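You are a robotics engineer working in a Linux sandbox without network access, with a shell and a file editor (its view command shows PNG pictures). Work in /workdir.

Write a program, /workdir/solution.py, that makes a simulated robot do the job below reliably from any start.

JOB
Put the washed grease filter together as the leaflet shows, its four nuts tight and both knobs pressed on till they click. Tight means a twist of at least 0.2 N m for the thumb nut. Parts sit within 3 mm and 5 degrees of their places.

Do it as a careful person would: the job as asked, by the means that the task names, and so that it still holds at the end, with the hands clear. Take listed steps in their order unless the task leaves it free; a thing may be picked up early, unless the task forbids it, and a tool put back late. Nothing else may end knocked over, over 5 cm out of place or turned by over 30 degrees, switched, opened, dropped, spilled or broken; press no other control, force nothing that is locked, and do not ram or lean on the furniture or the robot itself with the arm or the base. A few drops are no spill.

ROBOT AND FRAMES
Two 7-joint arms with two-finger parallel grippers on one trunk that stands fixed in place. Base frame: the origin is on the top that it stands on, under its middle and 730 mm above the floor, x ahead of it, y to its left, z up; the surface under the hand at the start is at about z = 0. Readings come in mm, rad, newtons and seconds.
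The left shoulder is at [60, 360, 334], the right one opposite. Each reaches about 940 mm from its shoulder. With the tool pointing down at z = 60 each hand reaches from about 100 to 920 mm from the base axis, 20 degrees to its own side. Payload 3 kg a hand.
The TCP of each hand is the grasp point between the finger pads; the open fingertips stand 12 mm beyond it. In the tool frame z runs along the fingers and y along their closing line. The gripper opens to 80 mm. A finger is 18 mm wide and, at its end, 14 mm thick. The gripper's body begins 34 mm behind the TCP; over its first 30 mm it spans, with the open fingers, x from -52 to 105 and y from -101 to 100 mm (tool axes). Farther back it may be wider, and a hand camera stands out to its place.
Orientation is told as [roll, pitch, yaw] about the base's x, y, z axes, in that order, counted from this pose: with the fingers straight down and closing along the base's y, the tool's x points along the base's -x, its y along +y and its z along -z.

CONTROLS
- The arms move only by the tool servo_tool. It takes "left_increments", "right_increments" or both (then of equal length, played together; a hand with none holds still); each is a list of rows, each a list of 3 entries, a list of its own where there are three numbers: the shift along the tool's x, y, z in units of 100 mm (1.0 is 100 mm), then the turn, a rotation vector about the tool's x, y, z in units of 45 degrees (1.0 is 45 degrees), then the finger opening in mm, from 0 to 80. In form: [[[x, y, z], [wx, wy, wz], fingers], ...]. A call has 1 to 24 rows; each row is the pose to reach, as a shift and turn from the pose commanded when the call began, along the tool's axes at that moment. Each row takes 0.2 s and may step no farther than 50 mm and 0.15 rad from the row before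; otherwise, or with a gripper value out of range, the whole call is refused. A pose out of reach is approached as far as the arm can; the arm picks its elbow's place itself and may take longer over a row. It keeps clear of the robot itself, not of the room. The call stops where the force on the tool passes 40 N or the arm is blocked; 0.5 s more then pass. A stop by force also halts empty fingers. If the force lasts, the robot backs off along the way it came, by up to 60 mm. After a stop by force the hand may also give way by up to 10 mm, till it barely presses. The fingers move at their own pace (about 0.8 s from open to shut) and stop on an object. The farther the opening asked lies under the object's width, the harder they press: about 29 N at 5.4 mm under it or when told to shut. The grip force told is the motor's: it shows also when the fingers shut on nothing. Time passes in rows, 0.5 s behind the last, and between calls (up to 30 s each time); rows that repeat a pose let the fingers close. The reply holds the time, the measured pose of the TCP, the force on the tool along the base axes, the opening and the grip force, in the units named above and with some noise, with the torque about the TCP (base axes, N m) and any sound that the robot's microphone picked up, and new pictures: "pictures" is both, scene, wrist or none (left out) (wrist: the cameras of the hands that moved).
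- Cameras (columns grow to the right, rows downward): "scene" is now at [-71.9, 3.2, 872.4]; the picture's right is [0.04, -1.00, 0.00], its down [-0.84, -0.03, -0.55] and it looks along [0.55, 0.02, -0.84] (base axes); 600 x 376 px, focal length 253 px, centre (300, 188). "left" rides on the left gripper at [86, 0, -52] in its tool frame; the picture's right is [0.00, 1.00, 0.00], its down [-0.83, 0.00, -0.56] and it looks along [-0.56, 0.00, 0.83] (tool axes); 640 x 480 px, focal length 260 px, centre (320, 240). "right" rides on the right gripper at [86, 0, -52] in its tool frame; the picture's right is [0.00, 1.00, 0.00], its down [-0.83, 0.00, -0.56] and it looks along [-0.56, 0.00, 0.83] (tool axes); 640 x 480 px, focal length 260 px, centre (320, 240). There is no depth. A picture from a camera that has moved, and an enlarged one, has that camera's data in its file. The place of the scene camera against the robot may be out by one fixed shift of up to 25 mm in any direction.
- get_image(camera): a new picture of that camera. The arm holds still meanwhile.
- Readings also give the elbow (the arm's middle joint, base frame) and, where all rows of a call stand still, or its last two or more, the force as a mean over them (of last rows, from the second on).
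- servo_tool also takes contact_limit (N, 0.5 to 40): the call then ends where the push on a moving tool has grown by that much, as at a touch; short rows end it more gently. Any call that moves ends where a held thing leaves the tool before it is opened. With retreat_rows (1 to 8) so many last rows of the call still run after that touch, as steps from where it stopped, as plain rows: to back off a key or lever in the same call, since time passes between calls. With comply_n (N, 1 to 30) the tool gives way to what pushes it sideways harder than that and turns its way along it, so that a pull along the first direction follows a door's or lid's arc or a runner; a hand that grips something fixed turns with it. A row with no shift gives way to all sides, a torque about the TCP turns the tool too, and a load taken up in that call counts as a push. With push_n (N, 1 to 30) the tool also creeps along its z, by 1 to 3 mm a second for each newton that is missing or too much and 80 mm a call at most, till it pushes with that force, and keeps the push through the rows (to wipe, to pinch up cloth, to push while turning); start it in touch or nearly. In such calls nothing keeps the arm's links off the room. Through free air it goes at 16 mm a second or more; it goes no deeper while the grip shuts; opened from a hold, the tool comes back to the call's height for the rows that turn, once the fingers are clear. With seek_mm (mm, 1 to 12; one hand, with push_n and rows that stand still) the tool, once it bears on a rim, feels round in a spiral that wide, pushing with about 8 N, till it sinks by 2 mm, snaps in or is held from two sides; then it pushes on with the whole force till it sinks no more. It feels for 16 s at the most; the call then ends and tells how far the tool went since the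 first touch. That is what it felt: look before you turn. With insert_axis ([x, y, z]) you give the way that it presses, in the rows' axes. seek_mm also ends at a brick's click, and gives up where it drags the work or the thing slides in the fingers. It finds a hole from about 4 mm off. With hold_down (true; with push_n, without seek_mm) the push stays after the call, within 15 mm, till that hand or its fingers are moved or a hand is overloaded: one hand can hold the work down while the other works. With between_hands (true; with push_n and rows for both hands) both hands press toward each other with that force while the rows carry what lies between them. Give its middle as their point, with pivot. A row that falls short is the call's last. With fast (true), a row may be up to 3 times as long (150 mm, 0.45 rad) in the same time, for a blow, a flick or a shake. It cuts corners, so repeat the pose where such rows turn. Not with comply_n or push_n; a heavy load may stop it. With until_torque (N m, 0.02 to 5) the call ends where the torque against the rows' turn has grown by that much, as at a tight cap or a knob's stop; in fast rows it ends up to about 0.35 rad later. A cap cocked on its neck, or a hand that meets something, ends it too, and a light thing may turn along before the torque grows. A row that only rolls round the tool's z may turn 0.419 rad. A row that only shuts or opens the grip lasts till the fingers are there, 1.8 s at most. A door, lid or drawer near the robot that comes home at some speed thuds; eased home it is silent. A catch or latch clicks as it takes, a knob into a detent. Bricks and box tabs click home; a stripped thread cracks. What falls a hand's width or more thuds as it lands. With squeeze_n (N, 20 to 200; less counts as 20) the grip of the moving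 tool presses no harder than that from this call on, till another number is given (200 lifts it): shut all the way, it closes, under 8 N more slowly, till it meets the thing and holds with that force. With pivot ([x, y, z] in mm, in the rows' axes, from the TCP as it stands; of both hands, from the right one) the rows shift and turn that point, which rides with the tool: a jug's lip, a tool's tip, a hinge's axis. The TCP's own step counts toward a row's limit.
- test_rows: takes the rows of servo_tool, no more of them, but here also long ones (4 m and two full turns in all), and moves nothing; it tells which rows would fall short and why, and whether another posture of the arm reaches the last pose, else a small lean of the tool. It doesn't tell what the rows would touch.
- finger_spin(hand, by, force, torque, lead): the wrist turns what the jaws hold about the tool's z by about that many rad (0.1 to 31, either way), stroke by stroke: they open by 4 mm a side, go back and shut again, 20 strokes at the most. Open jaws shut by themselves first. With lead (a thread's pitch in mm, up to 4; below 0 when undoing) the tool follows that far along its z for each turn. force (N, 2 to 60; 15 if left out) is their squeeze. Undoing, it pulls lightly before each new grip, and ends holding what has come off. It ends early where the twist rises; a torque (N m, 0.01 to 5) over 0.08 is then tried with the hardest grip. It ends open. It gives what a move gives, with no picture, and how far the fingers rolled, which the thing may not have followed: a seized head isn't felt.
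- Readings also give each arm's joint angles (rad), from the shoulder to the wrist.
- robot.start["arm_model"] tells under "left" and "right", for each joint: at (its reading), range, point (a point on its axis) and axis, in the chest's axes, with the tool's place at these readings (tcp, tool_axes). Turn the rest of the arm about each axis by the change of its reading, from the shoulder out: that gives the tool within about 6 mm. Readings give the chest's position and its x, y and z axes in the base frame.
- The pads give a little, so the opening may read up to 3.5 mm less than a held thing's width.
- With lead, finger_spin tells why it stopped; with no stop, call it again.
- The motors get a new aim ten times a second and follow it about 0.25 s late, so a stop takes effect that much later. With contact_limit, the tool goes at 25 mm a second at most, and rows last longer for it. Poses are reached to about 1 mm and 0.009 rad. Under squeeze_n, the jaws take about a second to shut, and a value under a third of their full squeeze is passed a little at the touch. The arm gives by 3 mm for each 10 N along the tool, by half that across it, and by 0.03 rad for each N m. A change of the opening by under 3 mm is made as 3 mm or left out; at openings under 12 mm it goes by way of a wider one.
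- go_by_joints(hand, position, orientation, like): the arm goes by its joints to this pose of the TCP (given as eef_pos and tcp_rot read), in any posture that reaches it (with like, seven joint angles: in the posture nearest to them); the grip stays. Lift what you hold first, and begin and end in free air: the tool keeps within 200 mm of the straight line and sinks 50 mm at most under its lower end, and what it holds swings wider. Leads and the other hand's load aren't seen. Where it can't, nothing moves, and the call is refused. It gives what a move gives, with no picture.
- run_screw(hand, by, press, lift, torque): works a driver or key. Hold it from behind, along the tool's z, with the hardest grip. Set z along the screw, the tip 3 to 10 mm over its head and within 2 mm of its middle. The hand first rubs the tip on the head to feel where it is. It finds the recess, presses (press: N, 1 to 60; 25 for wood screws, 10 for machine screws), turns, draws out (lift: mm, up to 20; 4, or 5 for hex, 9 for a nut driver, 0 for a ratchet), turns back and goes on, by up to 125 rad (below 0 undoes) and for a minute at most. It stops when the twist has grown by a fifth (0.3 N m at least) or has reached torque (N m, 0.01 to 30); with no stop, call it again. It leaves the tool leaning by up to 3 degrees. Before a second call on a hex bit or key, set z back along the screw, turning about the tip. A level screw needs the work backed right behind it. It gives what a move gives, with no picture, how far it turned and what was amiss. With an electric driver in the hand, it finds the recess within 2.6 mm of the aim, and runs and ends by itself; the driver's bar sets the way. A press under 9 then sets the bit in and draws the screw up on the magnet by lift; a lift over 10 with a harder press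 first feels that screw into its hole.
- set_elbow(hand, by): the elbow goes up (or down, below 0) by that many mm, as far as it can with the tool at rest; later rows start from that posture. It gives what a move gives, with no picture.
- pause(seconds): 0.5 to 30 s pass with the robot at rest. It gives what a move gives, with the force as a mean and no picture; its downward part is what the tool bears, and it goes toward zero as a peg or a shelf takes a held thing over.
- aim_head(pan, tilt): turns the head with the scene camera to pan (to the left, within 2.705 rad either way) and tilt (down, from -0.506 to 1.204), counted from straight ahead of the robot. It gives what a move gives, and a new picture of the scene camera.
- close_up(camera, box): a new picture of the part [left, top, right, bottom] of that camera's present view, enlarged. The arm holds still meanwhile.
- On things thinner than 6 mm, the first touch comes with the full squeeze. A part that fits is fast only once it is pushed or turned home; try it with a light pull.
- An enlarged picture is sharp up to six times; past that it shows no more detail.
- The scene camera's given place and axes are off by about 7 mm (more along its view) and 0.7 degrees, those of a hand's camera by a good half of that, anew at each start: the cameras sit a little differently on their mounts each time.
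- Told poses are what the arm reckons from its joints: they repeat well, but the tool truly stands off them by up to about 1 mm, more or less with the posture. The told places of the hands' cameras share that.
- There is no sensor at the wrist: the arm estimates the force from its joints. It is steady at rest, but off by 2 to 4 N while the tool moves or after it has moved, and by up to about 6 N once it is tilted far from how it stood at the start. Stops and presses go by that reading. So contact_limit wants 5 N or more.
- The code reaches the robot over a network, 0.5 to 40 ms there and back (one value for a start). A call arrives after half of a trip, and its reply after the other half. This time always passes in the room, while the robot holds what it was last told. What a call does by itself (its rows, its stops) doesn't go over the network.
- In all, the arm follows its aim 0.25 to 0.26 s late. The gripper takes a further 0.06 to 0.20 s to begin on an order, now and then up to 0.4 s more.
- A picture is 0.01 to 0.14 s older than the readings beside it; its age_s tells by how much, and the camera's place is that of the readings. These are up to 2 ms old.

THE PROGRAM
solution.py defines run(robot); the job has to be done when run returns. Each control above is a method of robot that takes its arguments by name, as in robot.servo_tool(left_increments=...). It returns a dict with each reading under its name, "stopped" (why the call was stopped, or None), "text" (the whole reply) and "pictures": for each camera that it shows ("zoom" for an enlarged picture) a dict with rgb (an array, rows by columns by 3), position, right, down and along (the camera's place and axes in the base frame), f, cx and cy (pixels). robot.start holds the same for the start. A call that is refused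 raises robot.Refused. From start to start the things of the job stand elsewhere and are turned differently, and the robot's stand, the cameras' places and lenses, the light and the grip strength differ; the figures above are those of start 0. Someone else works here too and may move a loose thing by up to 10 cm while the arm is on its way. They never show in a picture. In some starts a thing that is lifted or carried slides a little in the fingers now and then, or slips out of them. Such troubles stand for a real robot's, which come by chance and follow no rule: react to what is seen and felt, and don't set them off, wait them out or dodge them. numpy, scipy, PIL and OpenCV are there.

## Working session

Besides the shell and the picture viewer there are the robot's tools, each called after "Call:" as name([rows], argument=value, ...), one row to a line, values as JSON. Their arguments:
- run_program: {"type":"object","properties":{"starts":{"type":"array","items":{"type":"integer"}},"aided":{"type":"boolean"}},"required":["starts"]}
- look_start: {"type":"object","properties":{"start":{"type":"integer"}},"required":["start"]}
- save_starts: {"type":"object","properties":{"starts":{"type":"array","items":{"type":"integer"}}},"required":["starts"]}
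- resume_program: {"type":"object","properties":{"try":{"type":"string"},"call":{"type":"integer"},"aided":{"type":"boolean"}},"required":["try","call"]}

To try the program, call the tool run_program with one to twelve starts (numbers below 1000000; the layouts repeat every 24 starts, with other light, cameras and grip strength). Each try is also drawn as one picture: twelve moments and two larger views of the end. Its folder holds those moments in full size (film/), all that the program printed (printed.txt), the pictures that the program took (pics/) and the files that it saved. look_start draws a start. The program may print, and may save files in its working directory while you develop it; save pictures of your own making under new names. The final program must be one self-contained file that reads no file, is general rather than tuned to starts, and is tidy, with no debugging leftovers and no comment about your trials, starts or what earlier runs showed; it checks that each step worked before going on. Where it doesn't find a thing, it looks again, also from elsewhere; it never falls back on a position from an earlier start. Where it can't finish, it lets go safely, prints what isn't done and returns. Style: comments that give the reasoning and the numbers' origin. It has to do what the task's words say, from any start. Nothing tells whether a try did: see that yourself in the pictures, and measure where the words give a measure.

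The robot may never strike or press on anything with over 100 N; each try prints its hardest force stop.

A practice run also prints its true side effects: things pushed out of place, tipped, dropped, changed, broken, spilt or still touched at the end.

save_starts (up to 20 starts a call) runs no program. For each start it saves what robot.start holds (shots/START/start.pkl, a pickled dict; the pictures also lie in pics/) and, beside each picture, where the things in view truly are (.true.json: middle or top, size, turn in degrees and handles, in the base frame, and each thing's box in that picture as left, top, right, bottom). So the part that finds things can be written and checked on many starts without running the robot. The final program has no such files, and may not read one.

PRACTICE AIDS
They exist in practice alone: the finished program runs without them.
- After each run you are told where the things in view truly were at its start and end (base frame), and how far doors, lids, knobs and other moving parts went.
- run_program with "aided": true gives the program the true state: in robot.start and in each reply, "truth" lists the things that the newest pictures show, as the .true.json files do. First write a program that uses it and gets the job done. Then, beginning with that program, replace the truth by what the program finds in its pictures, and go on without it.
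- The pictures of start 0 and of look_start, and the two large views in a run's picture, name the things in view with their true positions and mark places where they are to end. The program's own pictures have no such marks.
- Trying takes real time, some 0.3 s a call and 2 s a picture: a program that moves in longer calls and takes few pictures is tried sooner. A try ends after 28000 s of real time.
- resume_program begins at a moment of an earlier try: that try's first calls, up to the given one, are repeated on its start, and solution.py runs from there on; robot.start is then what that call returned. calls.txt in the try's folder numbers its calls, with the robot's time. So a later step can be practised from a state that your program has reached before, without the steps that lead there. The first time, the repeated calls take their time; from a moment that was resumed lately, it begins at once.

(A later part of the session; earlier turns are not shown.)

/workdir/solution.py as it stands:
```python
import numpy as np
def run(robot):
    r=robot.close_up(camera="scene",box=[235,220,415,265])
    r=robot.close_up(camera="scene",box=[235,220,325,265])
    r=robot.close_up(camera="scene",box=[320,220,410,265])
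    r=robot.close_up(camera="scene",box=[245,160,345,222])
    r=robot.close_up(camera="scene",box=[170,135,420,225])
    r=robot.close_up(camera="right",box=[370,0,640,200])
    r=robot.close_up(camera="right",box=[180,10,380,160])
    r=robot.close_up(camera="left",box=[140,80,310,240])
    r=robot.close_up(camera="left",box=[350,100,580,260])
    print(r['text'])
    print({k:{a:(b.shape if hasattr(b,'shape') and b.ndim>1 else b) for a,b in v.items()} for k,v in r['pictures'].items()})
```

Call:
run_program(starts=[0], aided=true)

```text
start 0: the program ran to its end; ended at 0 s after 9 calls; force stops 0; side effects: none; picture: runs/003_start0/film.png
truly, at the start (base frame, mm): filter frame middle [452.0, 25.0, 37.0], turned 90.0 degrees; short baffle middle [663.0, -289.0, 16.0], turned -2.0 degrees; short baffle middle [580.0, -232.0, 16.0], turned -180.0 degrees; short baffle middle [514.0, -233.0, 16.0], turned -180.0 degrees; short baffle middle [448.0, -233.0, 16.0], turned -180.0 degrees; short baffle middle [382.0, -233.0, 16.0], turned -180.0 degrees; long baffle middle [601.0, 480.0, 12.0], turned -89.0 degrees; long baffle middle [540.0, 298.0, 16.0], turned -180.0 degrees; long baffle middle [470.0, 297.0, 16.0], turned -180.0 degrees; long baffle middle [372.0, 302.0, 16.0], turned 161.0 degrees; clamp bar middle [663.0, 113.0, 18.0], turned -88.0 degrees; clamp bar middle [591.0, 26.0, 18.0], turned 90.0 degrees; lifting knob middle [411.0, -345.0, 20.0], turned -18.0 degrees; lifting knob middle [548.0, -355.0, 20.0], turned 1.0 degrees; thumb nut middle [607.0, 375.0, 16.0], turned -173.0 degrees; thumb nut middle [679.0, 347.0, 16.0], turned -130.0 degrees
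truly, at the end (base frame, mm): filter frame middle [452.0, 25.0, 37.0], turned 90.0 degrees; short baffle middle [663.0, -289.0, 16.0], turned -2.0 degrees; short baffle middle [580.0, -232.0, 16.0], turned -180.0 degrees; short baffle middle [514.0, -233.0, 16.0], turned -180.0 degrees; short baffle middle [448.0, -233.0, 16.0], turned -180.0 degrees; short baffle middle [382.0, -233.0, 16.0], turned -180.0 degrees; long baffle middle [601.0, 480.0, 12.0], turned -89.0 degrees; long baffle middle [540.0, 298.0, 16.0], turned -180.0 degrees; long baffle middle [470.0, 297.0, 16.0], turned -180.0 degrees; long baffle middle [372.0, 302.0, 16.0], turned 161.0 degrees; clamp bar middle [663.0, 113.0, 18.0], turned -88.0 degrees; clamp bar middle [591.0, 26.0, 18.0], turned 90.0 degrees; lifting knob middle [411.0, -345.0, 20.0], turned -18.0 degrees; lifting knob middle [548.0, -355.0, 20.0], turned 1.0 degrees; thumb nut middle [607.0, 375.0, 16.0], turned -173.0 degrees; thumb nut middle [679.0, 347.0, 16.0], turned -130.0 degrees
2.78 times; it has an f, cx and cy of its own
{'zoom': {'position': array([471.8, 215.6, 339.5]), 'right': array([-0.0011,  1.    , -0.0011]), 'down': array([0.8256, 0.0015, 0.5642]), 'along': array([ 5.642e-01, -4.000e-04, -8.256e-01]), 'f': 724.9, 'cx': -83.5, 'cy': 407.0, 'age_s': 0.014, 'rgb': (480, 640, 3)}}
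```

```bash
cd /workdir; ls -R runs/003_start0; cat runs/003_start0/printed.txt; cat runs/003_start0/calls.txt
```

```text
runs/003_start0:
calls.txt
film
film.png
pics
printed.txt
solution.py

runs/003_start0/film:
00_0s.png
01_0s.png
02_0s.png
03_0s.png
04_0s.png
05_0s.png
06_0s.png
07_0s.png
08_0s.png
09_0s.png
10_0s.png
11_0s.png

runs/003_start0/pics:
000_left.json
000_left.png
000_right.json
000_right.png
000_scene.json
000_scene.png
001_zoom.json
001_zoom.png
002_zoom.json
002_zoom.png
003_zoom.json
003_zoom.png
004_zoom.json
004_zoom.png
005_zoom.json
005_zoom.png
006_zoom.json
006_zoom.png
007_zoom.json
007_zoom.png
008_zoom.json
008_zoom.png
009_zoom.json
009_zoom.png
2.78 times; it has an f, cx and cy of its own
{'zoom': {'position': array([471.8, 215.6, 339.5]), 'right': array([-0.0011,  1.    , -0.0011]), 'down': array([0.8256, 0.0015, 0.5642]), 'along': array([ 5.642e-01, -4.000e-04, -8.256e-01]), 'f': 724.9, 'cx': -83.5, 'cy': 407.0, 'age_s': 0.014, 'rgb': (480, 640, 3)}}
1 0.1 s close_up
2 0.1 s close_up
3 0.1 s close_up
4 0.1 s close_up
5 0.1 s close_up
6 0.1 s close_up
7 0.1 s close_up
8 0.1 s close_up
9 0.2 s close_up
```

View /workdir/runs/003_start0/film.png

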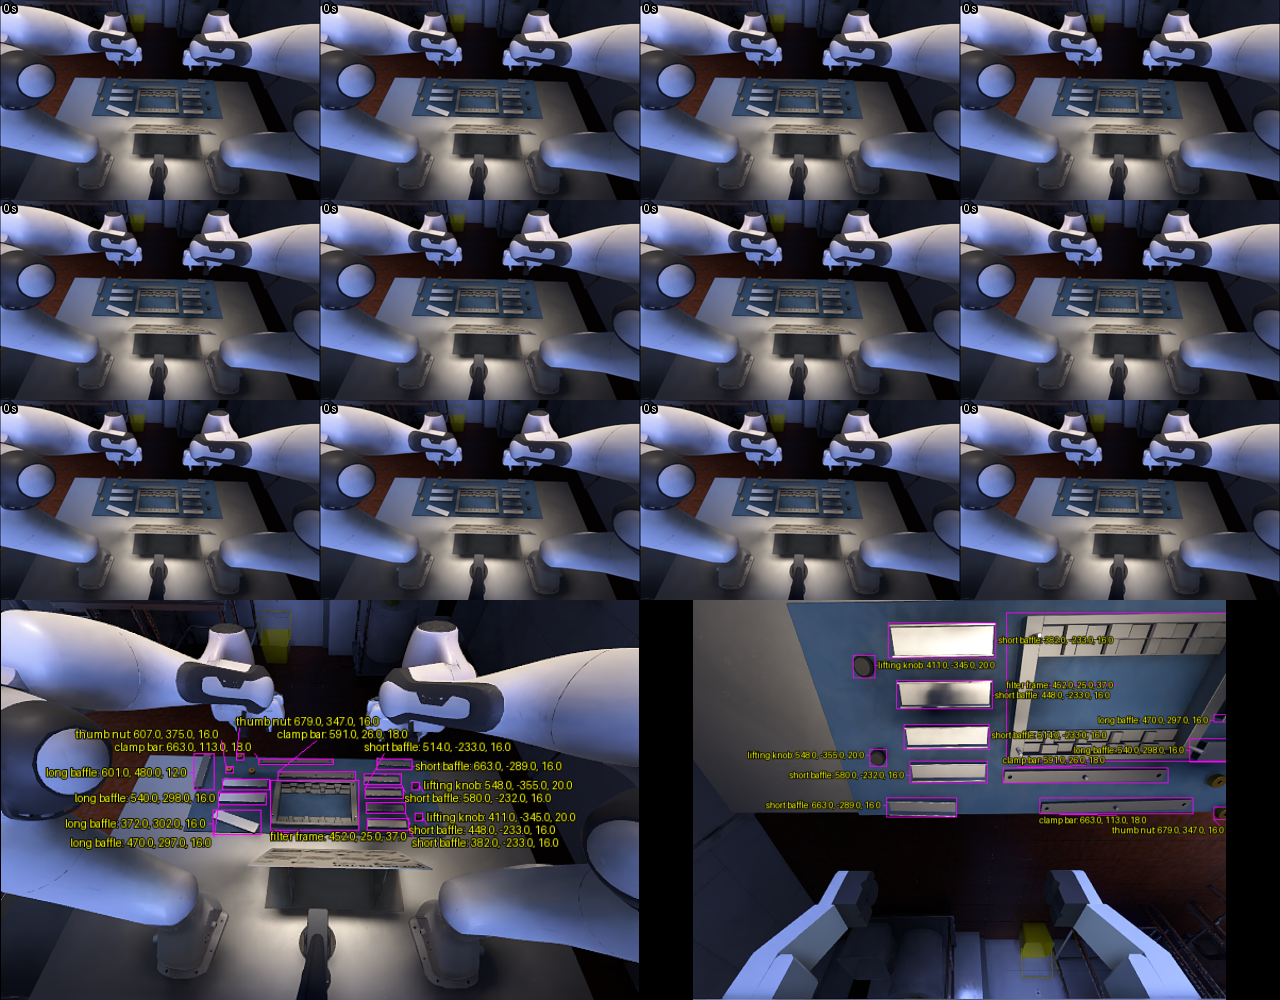

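View /workdir/runs/003_start0/pics/001_zoom.png

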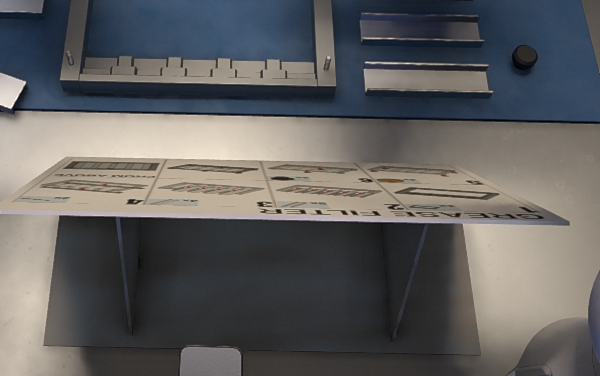

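View /workdir/runs/003_start0/pics/005_zoom.png

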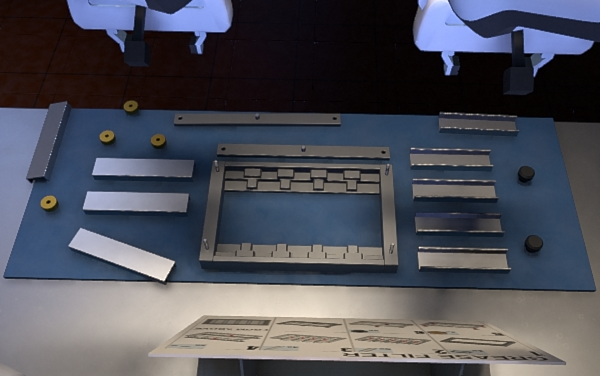

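View /workdir/runs/003_start0/pics/006_zoom.png

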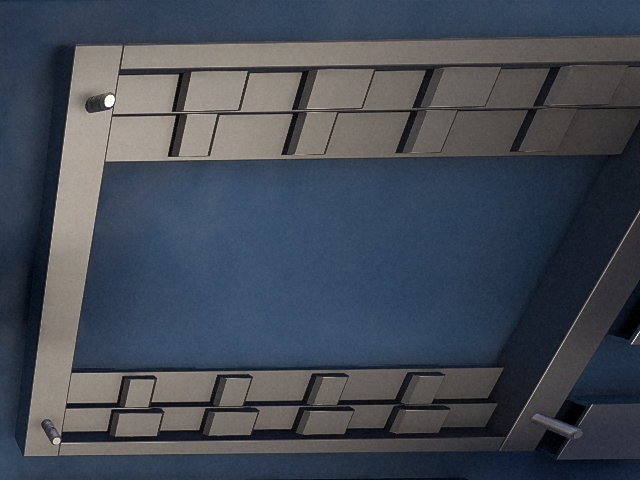

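View /workdir/runs/003_start0/pics/007_zoom.png

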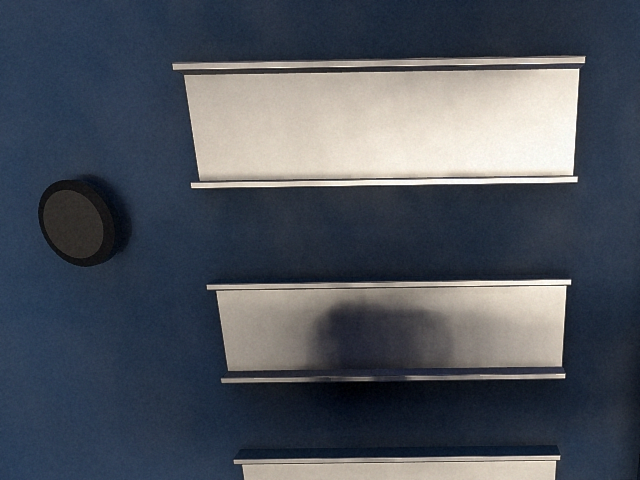

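```bash
cd /workdir; mkdir -p dev; cat > dev/base.py <<'E'
import numpy as np, cv2, time
from scipy.spatial.transform import Rotation as Rot
R0=np.diag([-1.,1.,-1.])
def rot(rpy): return Rot.from_euler('xyz',rpy).as_matrix()@R0
class Arm:
    def __init__(s,robot,side,st):
        s.r=robot; s.side=side; s.st=st; s.grip=80.
    @property
    def p(s): return np.array(s.st['r'][s.side+'_eef_pos'],float)
    @property
    def R(s): return rot(s.st['r'][s.side+'_tcp_rot'])
    def move(s,p=None,rpy=None,grip=None,step=45.,R=None,hold=0,**kw):
        p=s.p if p is None else np.array(p,float)
        if R is None: R=s.R if rpy is None else rot(rpy)
        if grip is not None: s.grip=grip
        while True:
            d=s.R.T@(p-s.p); w=Rot.from_matrix(s.R.T@R).as_rotvec()
            n=int(max(1,np.ceil(np.linalg.norm(d)/step),np.ceil(np.linalg.norm(w)/0.14)))
            m=min(n,24-hold)
            rows=[[list(d*k/n/100),list(w*k/n/(np.pi/4)),float(s.grip)] for k in range(1,m+1)]
            rows+= [rows[-1]]*hold
            r=s.r.servo_tool(**{s.side+'_increments':rows},**kw); s.st['r']=r
            if m==n or r['stopped']: return r
    def zoom(s,box): return s.r.close_up(camera=s.side,box=box)['pictures']['zoom']
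E
cat dev/base.py > solution.py; cat >> solution.py <<'E'
def run(robot):
    st={'r':robot.start}
    L=Arm(robot,'left',st); Rr=Arm(robot,'right',st)
    Rr.move([450,-480,330],[0,0,0])
    L.move([520,100,300],[0,0,-1.5]); print(st['r']['text'])
    L.move([500,-20,300],[0,0,-3.1]); print(st['r']['text'])
    L.move([450,-20,230],[0,0,-3.1],pictures='both'); print(st['r']['text'])
    L.zoom([120,100,520,400])
E
```

```text
(no output)
```

Call:
run_program(starts=[0], aided=true)

```text
start 0: the program ran to its end; ended at 9 s after 5 calls; force stops 0; side effects: none; picture: runs/004_start0/film.png
truly, at the start (base frame, mm): filter frame middle [452.0, 25.0, 37.0], turned 90.0 degrees; short baffle middle [663.0, -289.0, 16.0], turned -2.0 degrees; short baffle middle [580.0, -232.0, 16.0], turned -180.0 degrees; short baffle middle [514.0, -233.0, 16.0], turned -180.0 degrees; short baffle middle [448.0, -233.0, 16.0], turned -180.0 degrees; short baffle middle [382.0, -233.0, 16.0], turned -180.0 degrees; long baffle middle [601.0, 480.0, 12.0], turned -89.0 degrees; long baffle middle [540.0, 298.0, 16.0], turned -180.0 degrees; long baffle middle [470.0, 297.0, 16.0], turned -180.0 degrees; long baffle middle [372.0, 302.0, 16.0], turned 161.0 degrees; clamp bar middle [663.0, 113.0, 18.0], turned -88.0 degrees; clamp bar middle [591.0, 26.0, 18.0], turned 90.0 degrees; lifting knob middle [411.0, -345.0, 20.0], turned -18.0 degrees; lifting knob middle [548.0, -355.0, 20.0], turned 1.0 degrees; thumb nut middle [607.0, 375.0, 16.0], turned -173.0 degrees; thumb nut middle [679.0, 347.0, 16.0], turned -130.0 degrees
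truly, at the end (base frame, mm): filter frame middle [452.0, 25.0, 37.0], turned 90.0 degrees; short baffle middle [663.0, -289.0, 16.0], turned -2.0 degrees; short baffle middle [580.0, -232.0, 16.0], turned -180.0 degrees; short baffle middle [514.0, -233.0, 16.0], turned -180.0 degrees; short baffle middle [448.0, -233.0, 16.0], turned -180.0 degrees; short baffle middle [382.0, -233.0, 16.0], turned -180.0 degrees; long baffle middle [601.0, 480.0, 12.0], turned -89.0 degrees; long baffle middle [540.0, 298.0, 16.0], turned -180.0 degrees; long baffle middle [470.0, 297.0, 16.0], turned -180.0 degrees; long baffle middle [372.0, 302.0, 16.0], turned 161.0 degrees; clamp bar middle [663.0, 113.0, 18.0], turned -88.0 degrees; clamp bar middle [591.0, 26.0, 18.0], turned 90.0 degrees; lifting knob middle [411.0, -345.0, 20.0], turned -18.0 degrees; lifting knob middle [548.0, -355.0, 20.0], turned 1.0 degrees; thumb nut middle [607.0, 375.0, 16.0], turned -173.0 degrees; thumb nut middle [679.0, 347.0, 16.0], turned -130.0 degrees
time_s: 5.4
left_eef_pos: [519.7, 100.1, 299.9]
left_tcp_rot: [0.003, -0.003, -1.503]
left_wrist_force: [-0.2, 2.4, -0.3]
left_torque: [-0.22, 0.14, 0.01]
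left_finger_gap: 79.9
left_grasp_force: 0.0
left_joint angles: [0.328, -0.026, 0.185, 2.189, 0.009, 0.976, -0.993]
left_elbow: [123.9, 321.9, 652.0]
right_eef_pos: [450.5, -479.3, 330.3]
right_tcp_rot: [0.0, 0.0, 0.0]
right_wrist_force: [0.7, -1.5, 0.8]
right_torque: [-0.03, -0.15, -0.02]
right_finger_gap: 79.9
right_grasp_force: 0.1
right_joint angles: [-0.07, -0.431, -0.213, 2.51, -0.101, 1.058, -0.213]
right_elbow: [-0.0, -373.0, 654.8]
left joints allow a turn about the tool's z of: [2.618, -2.967]
chest position: [0.2, 0.1, 334.0]
chest axes: [[1.0, 0.0, 0.0], [0.0, 1.0, 0.0], [0.0, 0.0, 1.0]]
head pan, tilt: [0.037, 0.993]
time_s: 8.3
left_eef_pos: [500.8, -20.7, 300.1]
left_tcp_rot: [-0.005, 0.0, -3.1]
left_wrist_force: [-1.7, 1.6, 1.1]
left_torque: [-0.04, -0.33, -0.09]
left_finger_gap: 79.9
left_grasp_force: 0.0
left_joint angles: [0.403, 0.141, 0.323, 1.983, -0.056, 1.03, -2.347]
left_elbow: [161.9, 287.9, 636.0]
right_eef_pos: [450.5, -479.3, 330.3]
right_tcp_rot: [0.0, 0.0, 0.0]
right_wrist_force: [0.5, -1.6, 0.7]
right_torque: [-0.03, -0.18, -0.04]
right_finger_gap: 79.9
right_grasp_force: 0.1
right_joint angles: [-0.07, -0.431, -0.213, 2.51, -0.101, 1.056, -0.213]
right_elbow: [-0.0, -373.0, 654.8]
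left joints allow a turn about the tool's z of: [1.222, -4.363]
chest position: [0.2, 0.1, 334.0]
chest axes: [[1.0, 0.0, 0.0], [0.0, 1.0, 0.0], [0.0, 0.0, 1.0]]
head pan, tilt: [0.037, 0.993]
time_s: 9.2
left_eef_pos: [450.0, -19.9, 230.0]
left_tcp_rot: [0.005, -0.002, -3.096]
left_wrist_force: [0.1, 0.1, 0.0]
left_torque: [0.36, 0.11, 0.14]
left_finger_gap: 79.9
left_grasp_force: 0.0
left_joint angles: [0.426, 0.124, 0.349, 2.204, -0.052, 0.819, -2.288]
left_elbow: [153.9, 286.2, 638.1]
right_eef_pos: [450.5, -479.3, 330.2]
right_tcp_rot: [0.0, 0.0, 0.0]
right_wrist_force: [0.5, -1.6, 0.7]
right_torque: [-0.02, -0.18, -0.03]
right_finger_gap: 79.9
right_grasp_force: 0.0
right_joint angles: [-0.068, -0.431, -0.213, 2.51, -0.101, 1.058, -0.213]
right_elbow: [-0.0, -373.0, 654.8]
left joints allow a turn about the tool's z of: [1.396, -4.363]
chest position: [0.2, 0.1, 334.0]
chest axes: [[1.0, 0.0, 0.0], [0.0, 1.0, 0.0], [0.0, 0.0, 1.0]]
head pan, tilt: [0.037, 0.993]
```

```bash
cd /workdir; ls runs/004_start0/pics
```

```text
000_left.json
000_left.png
000_right.json
000_right.png
000_scene.json
000_scene.png
005_left.json
005_left.png
005_scene.json
005_scene.png
006_zoom.json
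006_zoom.png
```

View /workdir/runs/004_start0/pics/004_left.png

```text
The path /workdir/runs/004_start0/pics/004_left.png does not exist. Please provide a valid path.
```

View /workdir/runs/004_start0/pics/005_left.png

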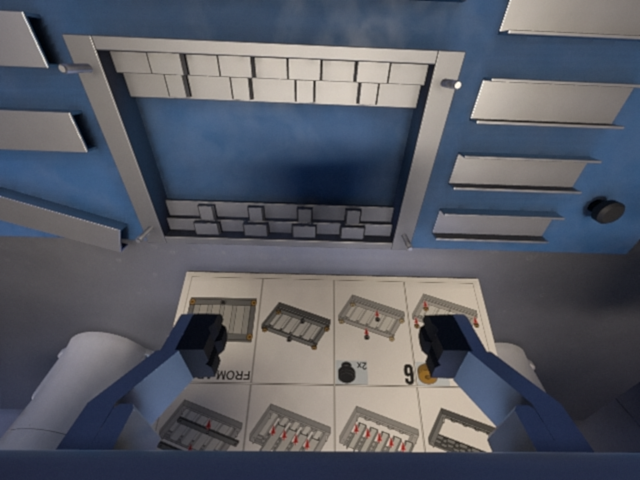

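```bash
cd /workdir; cat dev/base.py > solution.py; cat >> solution.py <<'E'
def run(robot):
    st={'r':robot.start}
    L=Arm(robot,'left',st); Rr=Arm(robot,'right',st)
    Rr.move([450,-480,330],[0,0,0])
    L.move([520,100,300],[0,0,-1.5])
    L.move([500,-20,300],[0,0,-3.1])
    r=L.move([400,-20,260],[0,-0.6,-3.14],pictures='wrist'); print(st['r']['text'])
    c=r['pictures']['left']
    for b in ([130,100,510,385],[130,120,330,270],[310,120,510,270],[130,220,330,370],[310,220,510,370]):
        L.zoom(b)
E
```

```text
(no output)
```

Call:
run_program(starts=[0], aided=true)

```text
start 0: the program ran to its end; ended at 10 s after 9 calls; force stops 0; side effects: none; picture: runs/005_start0/film.png
truly, at the start (base frame, mm): filter frame middle [452.0, 25.0, 37.0], turned 90.0 degrees; short baffle middle [663.0, -289.0, 16.0], turned -2.0 degrees; short baffle middle [580.0, -232.0, 16.0], turned -180.0 degrees; short baffle middle [514.0, -233.0, 16.0], turned -180.0 degrees; short baffle middle [448.0, -233.0, 16.0], turned -180.0 degrees; short baffle middle [382.0, -233.0, 16.0], turned -180.0 degrees; long baffle middle [601.0, 480.0, 12.0], turned -89.0 degrees; long baffle middle [540.0, 298.0, 16.0], turned -180.0 degrees; long baffle middle [470.0, 297.0, 16.0], turned -180.0 degrees; long baffle middle [372.0, 302.0, 16.0], turned 161.0 degrees; clamp bar middle [663.0, 113.0, 18.0], turned -88.0 degrees; clamp bar middle [591.0, 26.0, 18.0], turned 90.0 degrees; lifting knob middle [411.0, -345.0, 20.0], turned -18.0 degrees; lifting knob middle [548.0, -355.0, 20.0], turned 1.0 degrees; thumb nut middle [607.0, 375.0, 16.0], turned -173.0 degrees; thumb nut middle [679.0, 347.0, 16.0], turned -130.0 degrees
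truly, at the end (base frame, mm): filter frame middle [452.0, 25.0, 37.0], turned 90.0 degrees; short baffle middle [663.0, -289.0, 16.0], turned -2.0 degrees; short baffle middle [580.0, -232.0, 16.0], turned -180.0 degrees; short baffle middle [514.0, -233.0, 16.0], turned -180.0 degrees; short baffle middle [448.0, -233.0, 16.0], turned -180.0 degrees; short baffle middle [382.0, -233.0, 16.0], turned -180.0 degrees; long baffle middle [601.0, 480.0, 12.0], turned -89.0 degrees; long baffle middle [540.0, 298.0, 16.0], turned -180.0 degrees; long baffle middle [470.0, 297.0, 16.0], turned -180.0 degrees; long baffle middle [372.0, 302.0, 16.0], turned 161.0 degrees; clamp bar middle [663.0, 113.0, 18.0], turned -88.0 degrees; clamp bar middle [591.0, 26.0, 18.0], turned 90.0 degrees; lifting knob middle [411.0, -345.0, 20.0], turned -18.0 degrees; lifting knob middle [548.0, -355.0, 20.0], turned 1.0 degrees; thumb nut middle [607.0, 375.0, 16.0], turned -173.0 degrees; thumb nut middle [679.0, 347.0, 16.0], turned -130.0 degrees
time_s: 10.0
left_eef_pos: [399.7, -20.3, 260.7]
left_tcp_rot: [0.009, -0.6, 3.138]
left_wrist_force: [0.1, 1.3, 0.2]
left_torque: [0.15, -0.12, -0.02]
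left_finger_gap: 79.9
left_grasp_force: 0.0
left_joint angles: [0.347, 0.246, 0.377, 1.948, 0.307, 1.431, -2.524]
left_elbow: [191.9, 280.2, 622.1]
right_eef_pos: [450.5, -479.3, 330.3]
right_tcp_rot: [0.0, 0.0, 0.0]
right_wrist_force: [0.5, -1.6, 0.7]
right_torque: [-0.03, -0.19, -0.04]
right_finger_gap: 79.9
right_grasp_force: 0.0
right_joint angles: [-0.07, -0.431, -0.213, 2.51, -0.101, 1.056, -0.213]
right_elbow: [-0.0, -373.0, 654.8]
left joints allow a turn about the tool's z of: [1.047, -4.538]
chest position: [0.2, 0.1, 334.0]
chest axes: [[1.0, 0.0, 0.0], [0.0, 1.0, 0.0], [0.0, 0.0, 1.0]]
head pan, tilt: [0.037, 0.993]
```

```bash
cd /workdir; ls runs/005_start0/pics; mkdir -p v; python3 -c "
import cv2,glob,numpy as np
f=sorted(glob.glob('runs/005_start0/pics/*zoom.png'))
im=[cv2.imread(x)[::-1,::-1] for x in f]
cv2.imwrite('v/a.png',np.vstack([np.hstack([im[4],im[3]]),np.hstack([im[2],im[1]])]))
cv2.imwrite('v/b.png',im[0])
"
```

```text
000_left.json
000_left.png
000_right.json
000_right.png
000_scene.json
000_scene.png
005_left.json
005_left.png
006_zoom.json
006_zoom.png
007_zoom.json
007_zoom.png
008_zoom.json
008_zoom.png
009_zoom.json
009_zoom.png
010_zoom.json
010_zoom.png
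```

View /workdir/v/b.png

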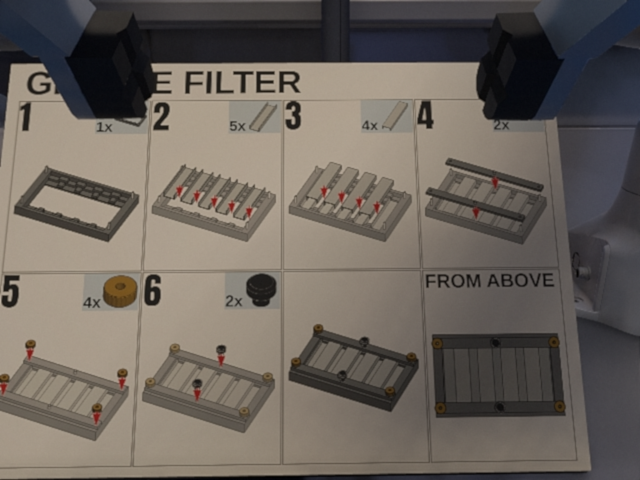

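View /workdir/v/a.png

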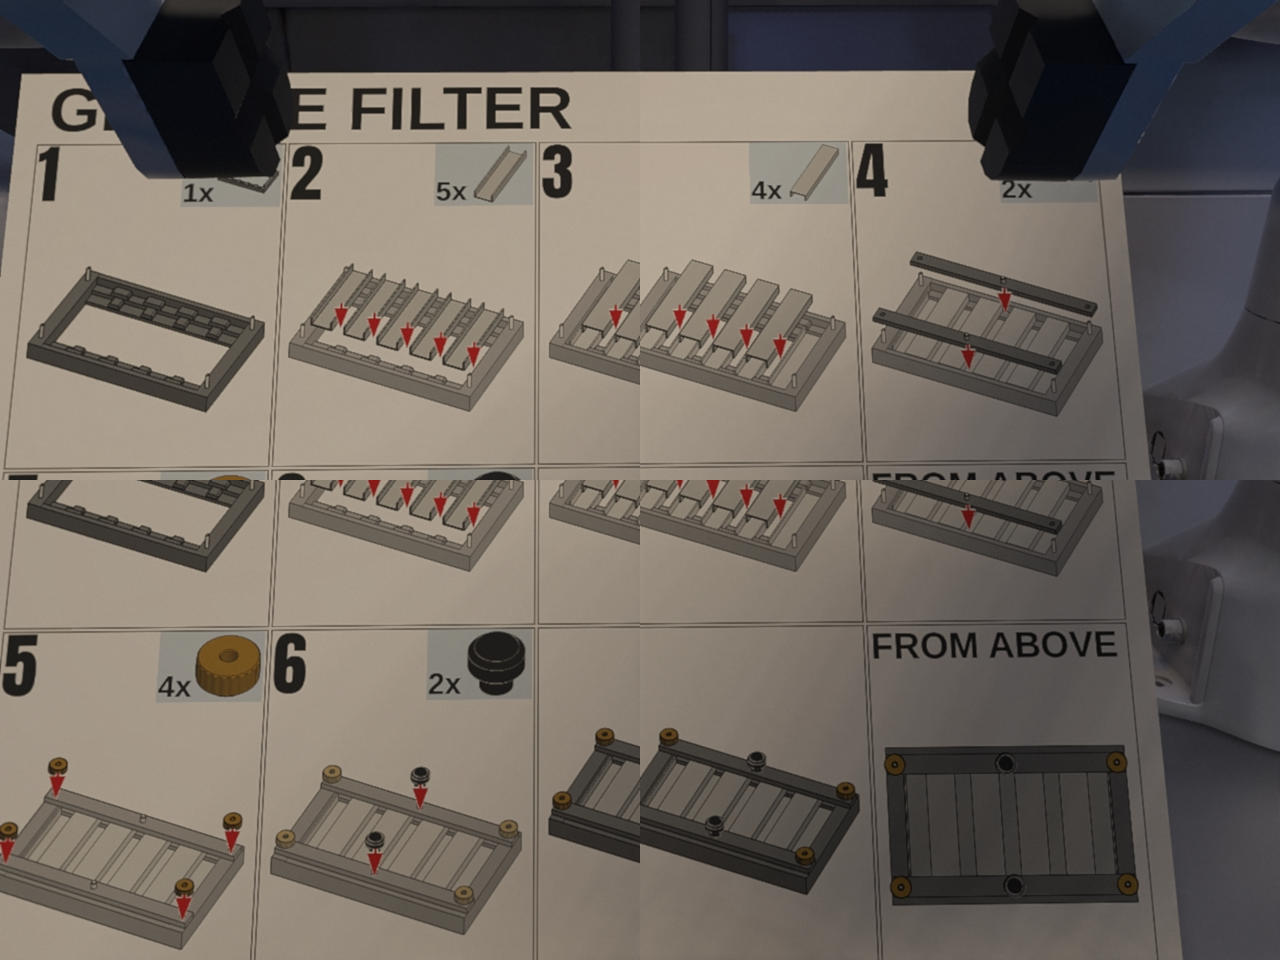

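Call:
save_starts(starts=[24,25,26,27,28,29,30,31,32,33,34,35])

```text
shots/24: start.pkl, pics/000_scene.true.json, pics/000_right.true.json, pics/000_left.true.json
shots/25: start.pkl, pics/000_scene.true.json, pics/000_right.true.json, pics/000_left.true.json
shots/26: start.pkl, pics/000_scene.true.json, pics/000_right.true.json, pics/000_left.true.json
shots/27: start.pkl, pics/000_scene.true.json, pics/000_right.true.json, pics/000_left.true.json
shots/28: start.pkl, pics/000_scene.true.json, pics/000_right.true.json, pics/000_left.true.json
shots/29: start.pkl, pics/000_scene.true.json, pics/000_right.true.json, pics/000_left.true.json
shots/30: start.pkl, pics/000_scene.true.json, pics/000_right.true.json, pics/000_left.true.json
shots/31: start.pkl, pics/000_scene.true.json, pics/000_right.true.json, pics/000_left.true.json
shots/32: start.pkl, pics/000_scene.true.json, pics/000_right.true.json, pics/000_left.true.json
shots/33: start.pkl, pics/000_scene.true.json, pics/000_right.true.json, pics/000_left.true.json
shots/34: start.pkl, pics/000_scene.true.json, pics/000_right.true.json, pics/000_left.true.json
shots/35: start.pkl, pics/000_scene.true.json, pics/000_right.true.json, pics/000_left.true.json
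```

```bash
cd /workdir; python3 - <<'E'
import json,glob,pickle,cv2,numpy as np
def things(s):
    seen={}
    for f in glob.glob(f'shots/{s}/pics/*.true.json'):
        for t in json.load(open(f))['things']:
            seen[(t['name'],tuple(t['centre']))]=t
    return [t for k,t in sorted(seen.items())]
for s in range(12):
    a,b=things(s),things(s+24)
    print(s,[ (x['name'],x['centre'],y['centre']) for x,y in zip(a,b) if x['centre']!=y['centre']][:3])
    for q in (s,s+24):
        st=pickle.load(open(f'shots/{q}/start.pkl','rb'))
        print('   ',st['left_eef_pos'],st['right_eef_pos'],st['chest position'],st['head pan, tilt'],[ (k,v['f']) for k,v in st['pictures'].items()], st['pictures']['scene']['position'])
rows=[]
ims=[]
for s in range(12):
    st=pickle.load(open(f'shots/{s}/start.pkl','rb'))
    im=st['pictures']['scene']['rgb'][110:270,150:470,::-1]
    ims.append(cv2.resize(im,None,fx=2,fy=2,interpolation=cv2.INTER_CUBIC))
cv2.imwrite('v/a.png',np.vstack([np.hstack(ims[i:i+3]) for i in range(0,12,3)]))
E
```

```text
0 [('clamp bar', [663.0, 113.0, 18.0], [663.0, 112.0, 18.0]), ('short baffle', [382.0, -233.0, 16.0], [382.0, -234.0, 16.0]), ('short baffle', [663.0, -289.0, 16.0], [663.0, -290.0, 16.0])]
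    [558.2, 215.7, 288.0] [484.0, -210.0, 332.0] [0.2, 0.1, 334.0] [0.037, 0.993] [('scene', 252.6), ('right', 260.5), ('left', 260.5)] [-71.9   3.2 872.4]
    [464.3, 249.6, 350.5] [536.4, -202.9, 319.4] [-0.0, -0.1, 334.1] [0.11, 0.976] [('scene', 280.0), ('right', 260.5), ('left', 260.5)] [-70.9   9.9 874. ]
1 [('long baffle', [595.0, 290.0, 16.0], [595.0, 291.0, 16.0]), ('short baffle', [590.0, -212.0, 16.0], [590.0, -211.0, 16.0])]
    [568.5, 304.5, 257.5] [481.5, -187.4, 303.3] [-0.1, 0.0, 333.9] [-0.042, 1.014] [('scene', 244.7), ('right', 260.5), ('left', 260.5)] [-73.7  -3.6 870.6]
    [528.2, 256.9, 359.9] [601.8, -243.1, 332.8] [-0.1, -0.0, 334.2] [0.003, 0.99] [('scene', 226.7), ('right', 260.5), ('left', 260.5)] [-7.150e+01  3.000e-01  8.728e+02]
2 []
    [567.3, 289.4, 348.0] [665.9, -205.0, 285.2] [-0.0, 0.1, 333.9] [-0.038, 1.031] [('scene', 300.4), ('right', 260.5), ('left', 260.5)] [-75.4  -3.1 869.1]
    [629.8, 289.9, 342.8] [505.4, -223.8, 301.4] [-0.1, -0.1, 334.0] [0.101, 0.977] [('scene', 304.6), ('right', 260.5), ('left', 260.5)] [-70.9   9.  873.8]
3 []
    [639.6, 45.5, 280.4] [448.7, -404.0, 326.1] [0.1, 0.1, 334.1] [-0.216, 0.995] [('scene', 256.0), ('right', 260.5), ('left', 260.5)] [-74.  -19.  872.3]
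    [584.1, 88.0, 261.3] [493.2, -366.2, 260.4] [-0.0, -0.1, 334.0] [-0.264, 0.974] [('scene', 285.0), ('right', 260.5), ('left', 260.5)] [-73.2 -23.4 874.2]
4 []
    [578.6, 128.2, 345.3] [446.0, -338.3, 315.3] [-0.2, 0.1, 334.0] [-0.061, 1.009] [('scene', 239.3), ('right', 260.5), ('left', 260.5)] [-73.4  -5.2 871.2]
    [593.3, 81.9, 264.7] [436.2, -350.9, 340.8] [-0.2, -0.1, 334.0] [-0.126, 1.014] [('scene', 228.2), ('right', 260.5), ('left', 260.5)] [-74.3 -10.9 870.7]
5 [('filter frame', [445.0, 29.0, 37.0], [445.0, 30.0, 37.0]), ('lifting knob', [647.0, -373.0, 20.0], [648.0, -373.0, 20.0]), ('short baffle', [357.0, -382.0, 16.0], [358.0, -382.0, 16.0])]
    [636.1, 214.9, 254.0] [545.5, -199.3, 280.9] [0.0, 0.0, 334.0] [-0.044, 1.016] [('scene', 276.7), ('right', 260.5), ('left', 260.5)] [-73.9  -3.7 870.6]
    [663.9, 216.5, 274.6] [454.3, -242.3, 357.2] [0.1, -0.0, 333.8] [-0.145, 1.028] [('scene', 245.8), ('right', 260.5), ('left', 260.5)] [-75.8 -12.3 869.5]
6 [('clamp bar', [588.0, 4.0, 18.0], [588.0, 3.0, 18.0]), ('lifting knob', [491.0, -439.0, 20.0], [490.0, -439.0, 20.0]), ('long baffle', [398.0, 275.0, 16.0], [399.0, 275.0, 16.0])]
    [519.9, 223.7, 357.1] [475.0, -251.6, 339.7] [0.1, 0.0, 333.8] [0.127, 1.011] [('scene', 277.9), ('right', 260.5), ('left', 260.5)] [-74.  11. 871.]
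    [633.7, 254.2, 272.9] [627.3, -295.6, 292.0] [-0.1, -0.2, 334.0] [-0.026, 1.004] [('scene', 265.5), ('right', 260.5), ('left', 260.5)] [-72.8  -2.2 871.5]
7 []
    [557.4, 192.6, 298.2] [500.8, -159.2, 361.2] [0.0, 0.0, 334.0] [0.096, 0.986] [('scene', 297.8), ('right', 260.5), ('left', 260.5)] [-71.6   8.6 873. ]
    [611.9, 307.0, 293.5] [514.5, -250.2, 255.1] [0.0, -0.0, 334.2] [0.194, 0.979] [('scene', 226.2), ('right', 260.5), ('left', 260.5)] [-72.2  17.2 873.7]
8 []
    [537.2, 157.6, 301.7] [517.4, -329.7, 256.9] [0.1, -0.2, 333.8] [-0.063, 1.026] [('scene', 289.8), ('right', 260.5), ('left', 260.5)] [-75.   -5.4 869.6]
    [673.0, 128.7, 361.8] [611.2, -336.6, 300.3] [-0.1, 0.0, 333.9] [-0.103, 1.026] [('scene', 256.1), ('right', 260.5), ('left', 260.5)] [-75.3  -8.6 869.5]
9 [('lifting knob', [495.0, -408.0, 20.0], [495.0, -407.0, 20.0]), ('thumb nut', [428.0, 437.0, 16.0], [427.0, 437.0, 16.0])]
    [601.0, 255.7, 253.6] [621.3, -264.6, 261.7] [-0.1, 0.1, 333.9] [0.047, 1.002] [('scene', 295.9), ('right', 260.5), ('left', 260.5)] [-72.7   4.1 871.6]
    [608.1, 299.2, 254.8] [578.4, -219.5, 310.1] [-0.0, -0.2, 334.0] [0.099, 0.986] [('scene', 234.1), ('right', 260.5), ('left', 260.5)] [-71.6   8.8 873.1]
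10 []
    [600.8, 282.0, 253.9] [485.3, -278.7, 281.4] [0.0, -0.0, 334.0] [-0.014, 1.016] [('scene', 285.1), ('right', 260.5), ('left', 260.5)] [-73.9  -1.2 870.5]
    [571.0, 217.6, 341.3] [492.0, -290.3, 320.3] [-0.0, -0.0, 334.1] [-0.126, 1.004] [('scene', 310.5), ('right', 260.5), ('left', 260.5)] [-73.3 -10.8 871.7]
11 []
    [586.9, 215.2, 278.7] [517.4, -242.5, 285.6] [0.0, -0.0, 334.0] [0.164, 1.058] [('scene', 236.5), ('right', 260.5), ('left', 260.5)] [-78.9  13.5 867. ]
    [520.0, 207.1, 282.8] [624.1, -263.9, 309.8] [-0.1, 0.0, 334.0] [0.166, 1.037] [('scene', 271.7), ('right', 260.5), ('left', 260.5)] [-77.   13.9 868.7]
```

View /workdir/v/a.png

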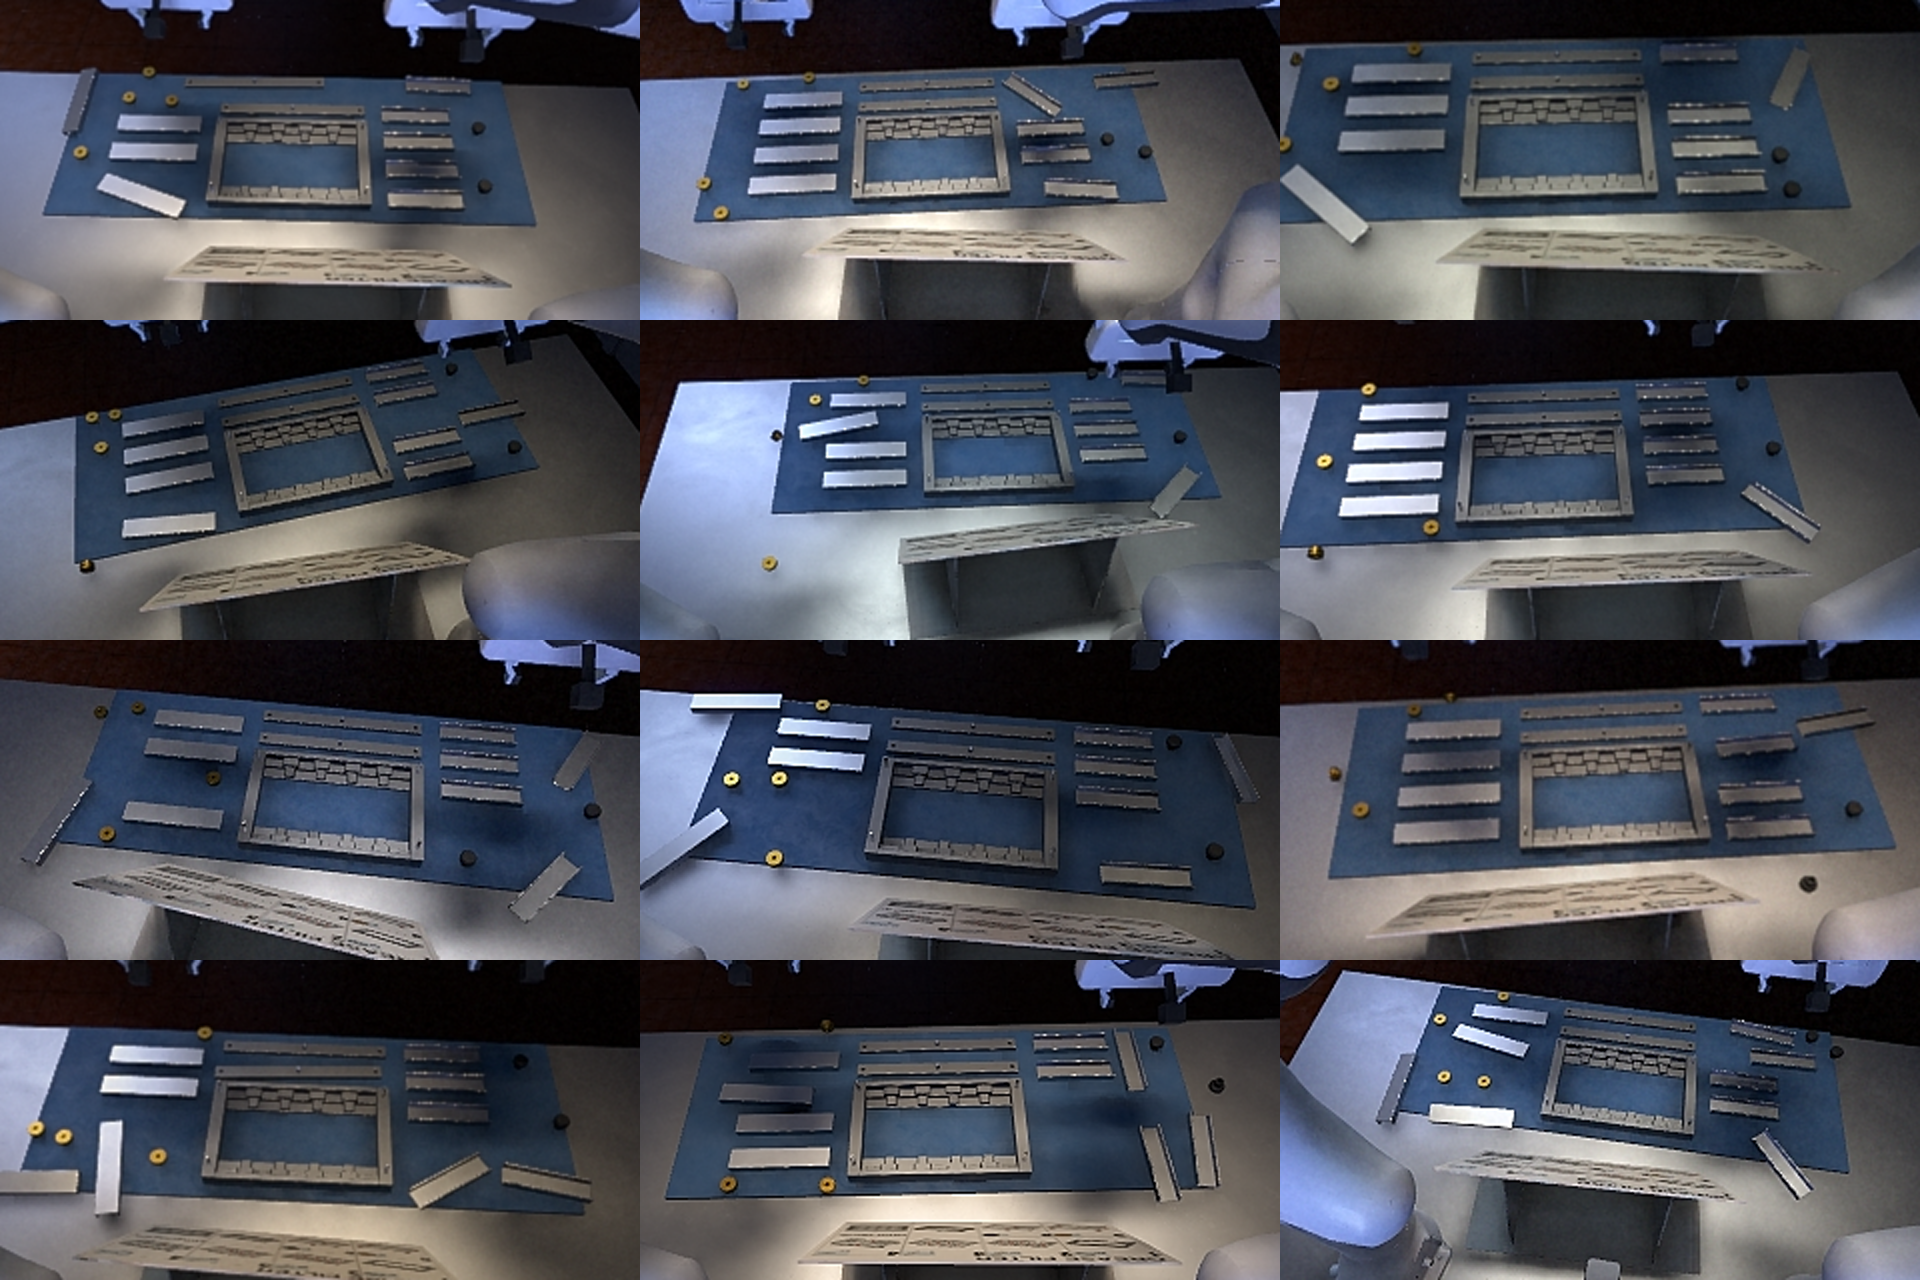

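```bash
cd /workdir; cat >> dev/base.py <<'E'
    def look(s,P,half,pics=1):
        c=s.campose()
        d=np.array(P,float)-c[0]; z=d@c[3]; u=320+260.5*(d@c[1])/z; v=240+260.5*(d@c[2])/z
        w=max(53.4,260.5*half/z); h=w*.75
        u=np.clip(u,w,640-w); v=np.clip(v,h,480-h)
        return s.zoom([float(u-w),float(v-h),float(u+w),float(v+h)])
    def campose(s):
        R=s.R
        return s.p+R@[86,0,-52],R@[0,1,0],R@[-.827,0,-.562],R@[-.562,0,.827]
    def aim(s,P,dist,elev,yaw,**kw):
        # camera looks at P from distance, elev = angle from the vertical
        R=rot([0,np.radians(34.2-elev),yaw])
        al=R@[-.562,0,.827]
        return s.move(np.array(P)-al*dist-R@[86,0,-52],R=R,**kw)
E
cat dev/base.py > solution.py; cat >> solution.py <<'E'
def run(robot):
    st={'r':robot.start}
    L=Arm(robot,'left',st); Rr=Arm(robot,'right',st)
    F=np.array([435,-87,40.])
    # nut on its side, from two sides
    L.aim([514,388,13],230,50,0); L.look([514,388,13],40)
    L.aim([514,388,13],230,50,-1.5); L.look([514,388,13],40)
    L.aim([514,388,13],230,50,-3.0); L.look([514,388,13],40)
    L.aim([677,199,12],230,50,-1.5); L.look([677,199,13],40)
    L.aim([594,185,16],250,55,-1.3); L.look([594,250,16],50)
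    L.move([450,400,330],[0,0,0])
    Rr.aim([388,-488,20],230,60,0); Rr.look([388,-488,20],40)
    Rr.aim([266,-386,12],260,40,2.0); Rr.look([266,-386,12],40)
    Rr.aim([430,-345,16],250,55,1.3); Rr.look([430,-400,16],50)
    Rr.aim([600,-87,16],250,50,0.0); Rr.look([574,-87,16],50);Rr.look([574,-220,16],50)
    for yaw,el,d in ((0,5,300),(0,45,300),(1.57,40,300),(3.0,40,300),(1.57,5,300)):
        Rr.aim(F,d,el,yaw,pictures='wrist'); print(st['r']['right_eef_pos'],st['r']['right_tcp_rot'])
        for a in (-1,1):
            for b in (-1,1):
                Rr.look(F+[a*60,b*85,0],105)
E
```

```text
(no output)
```

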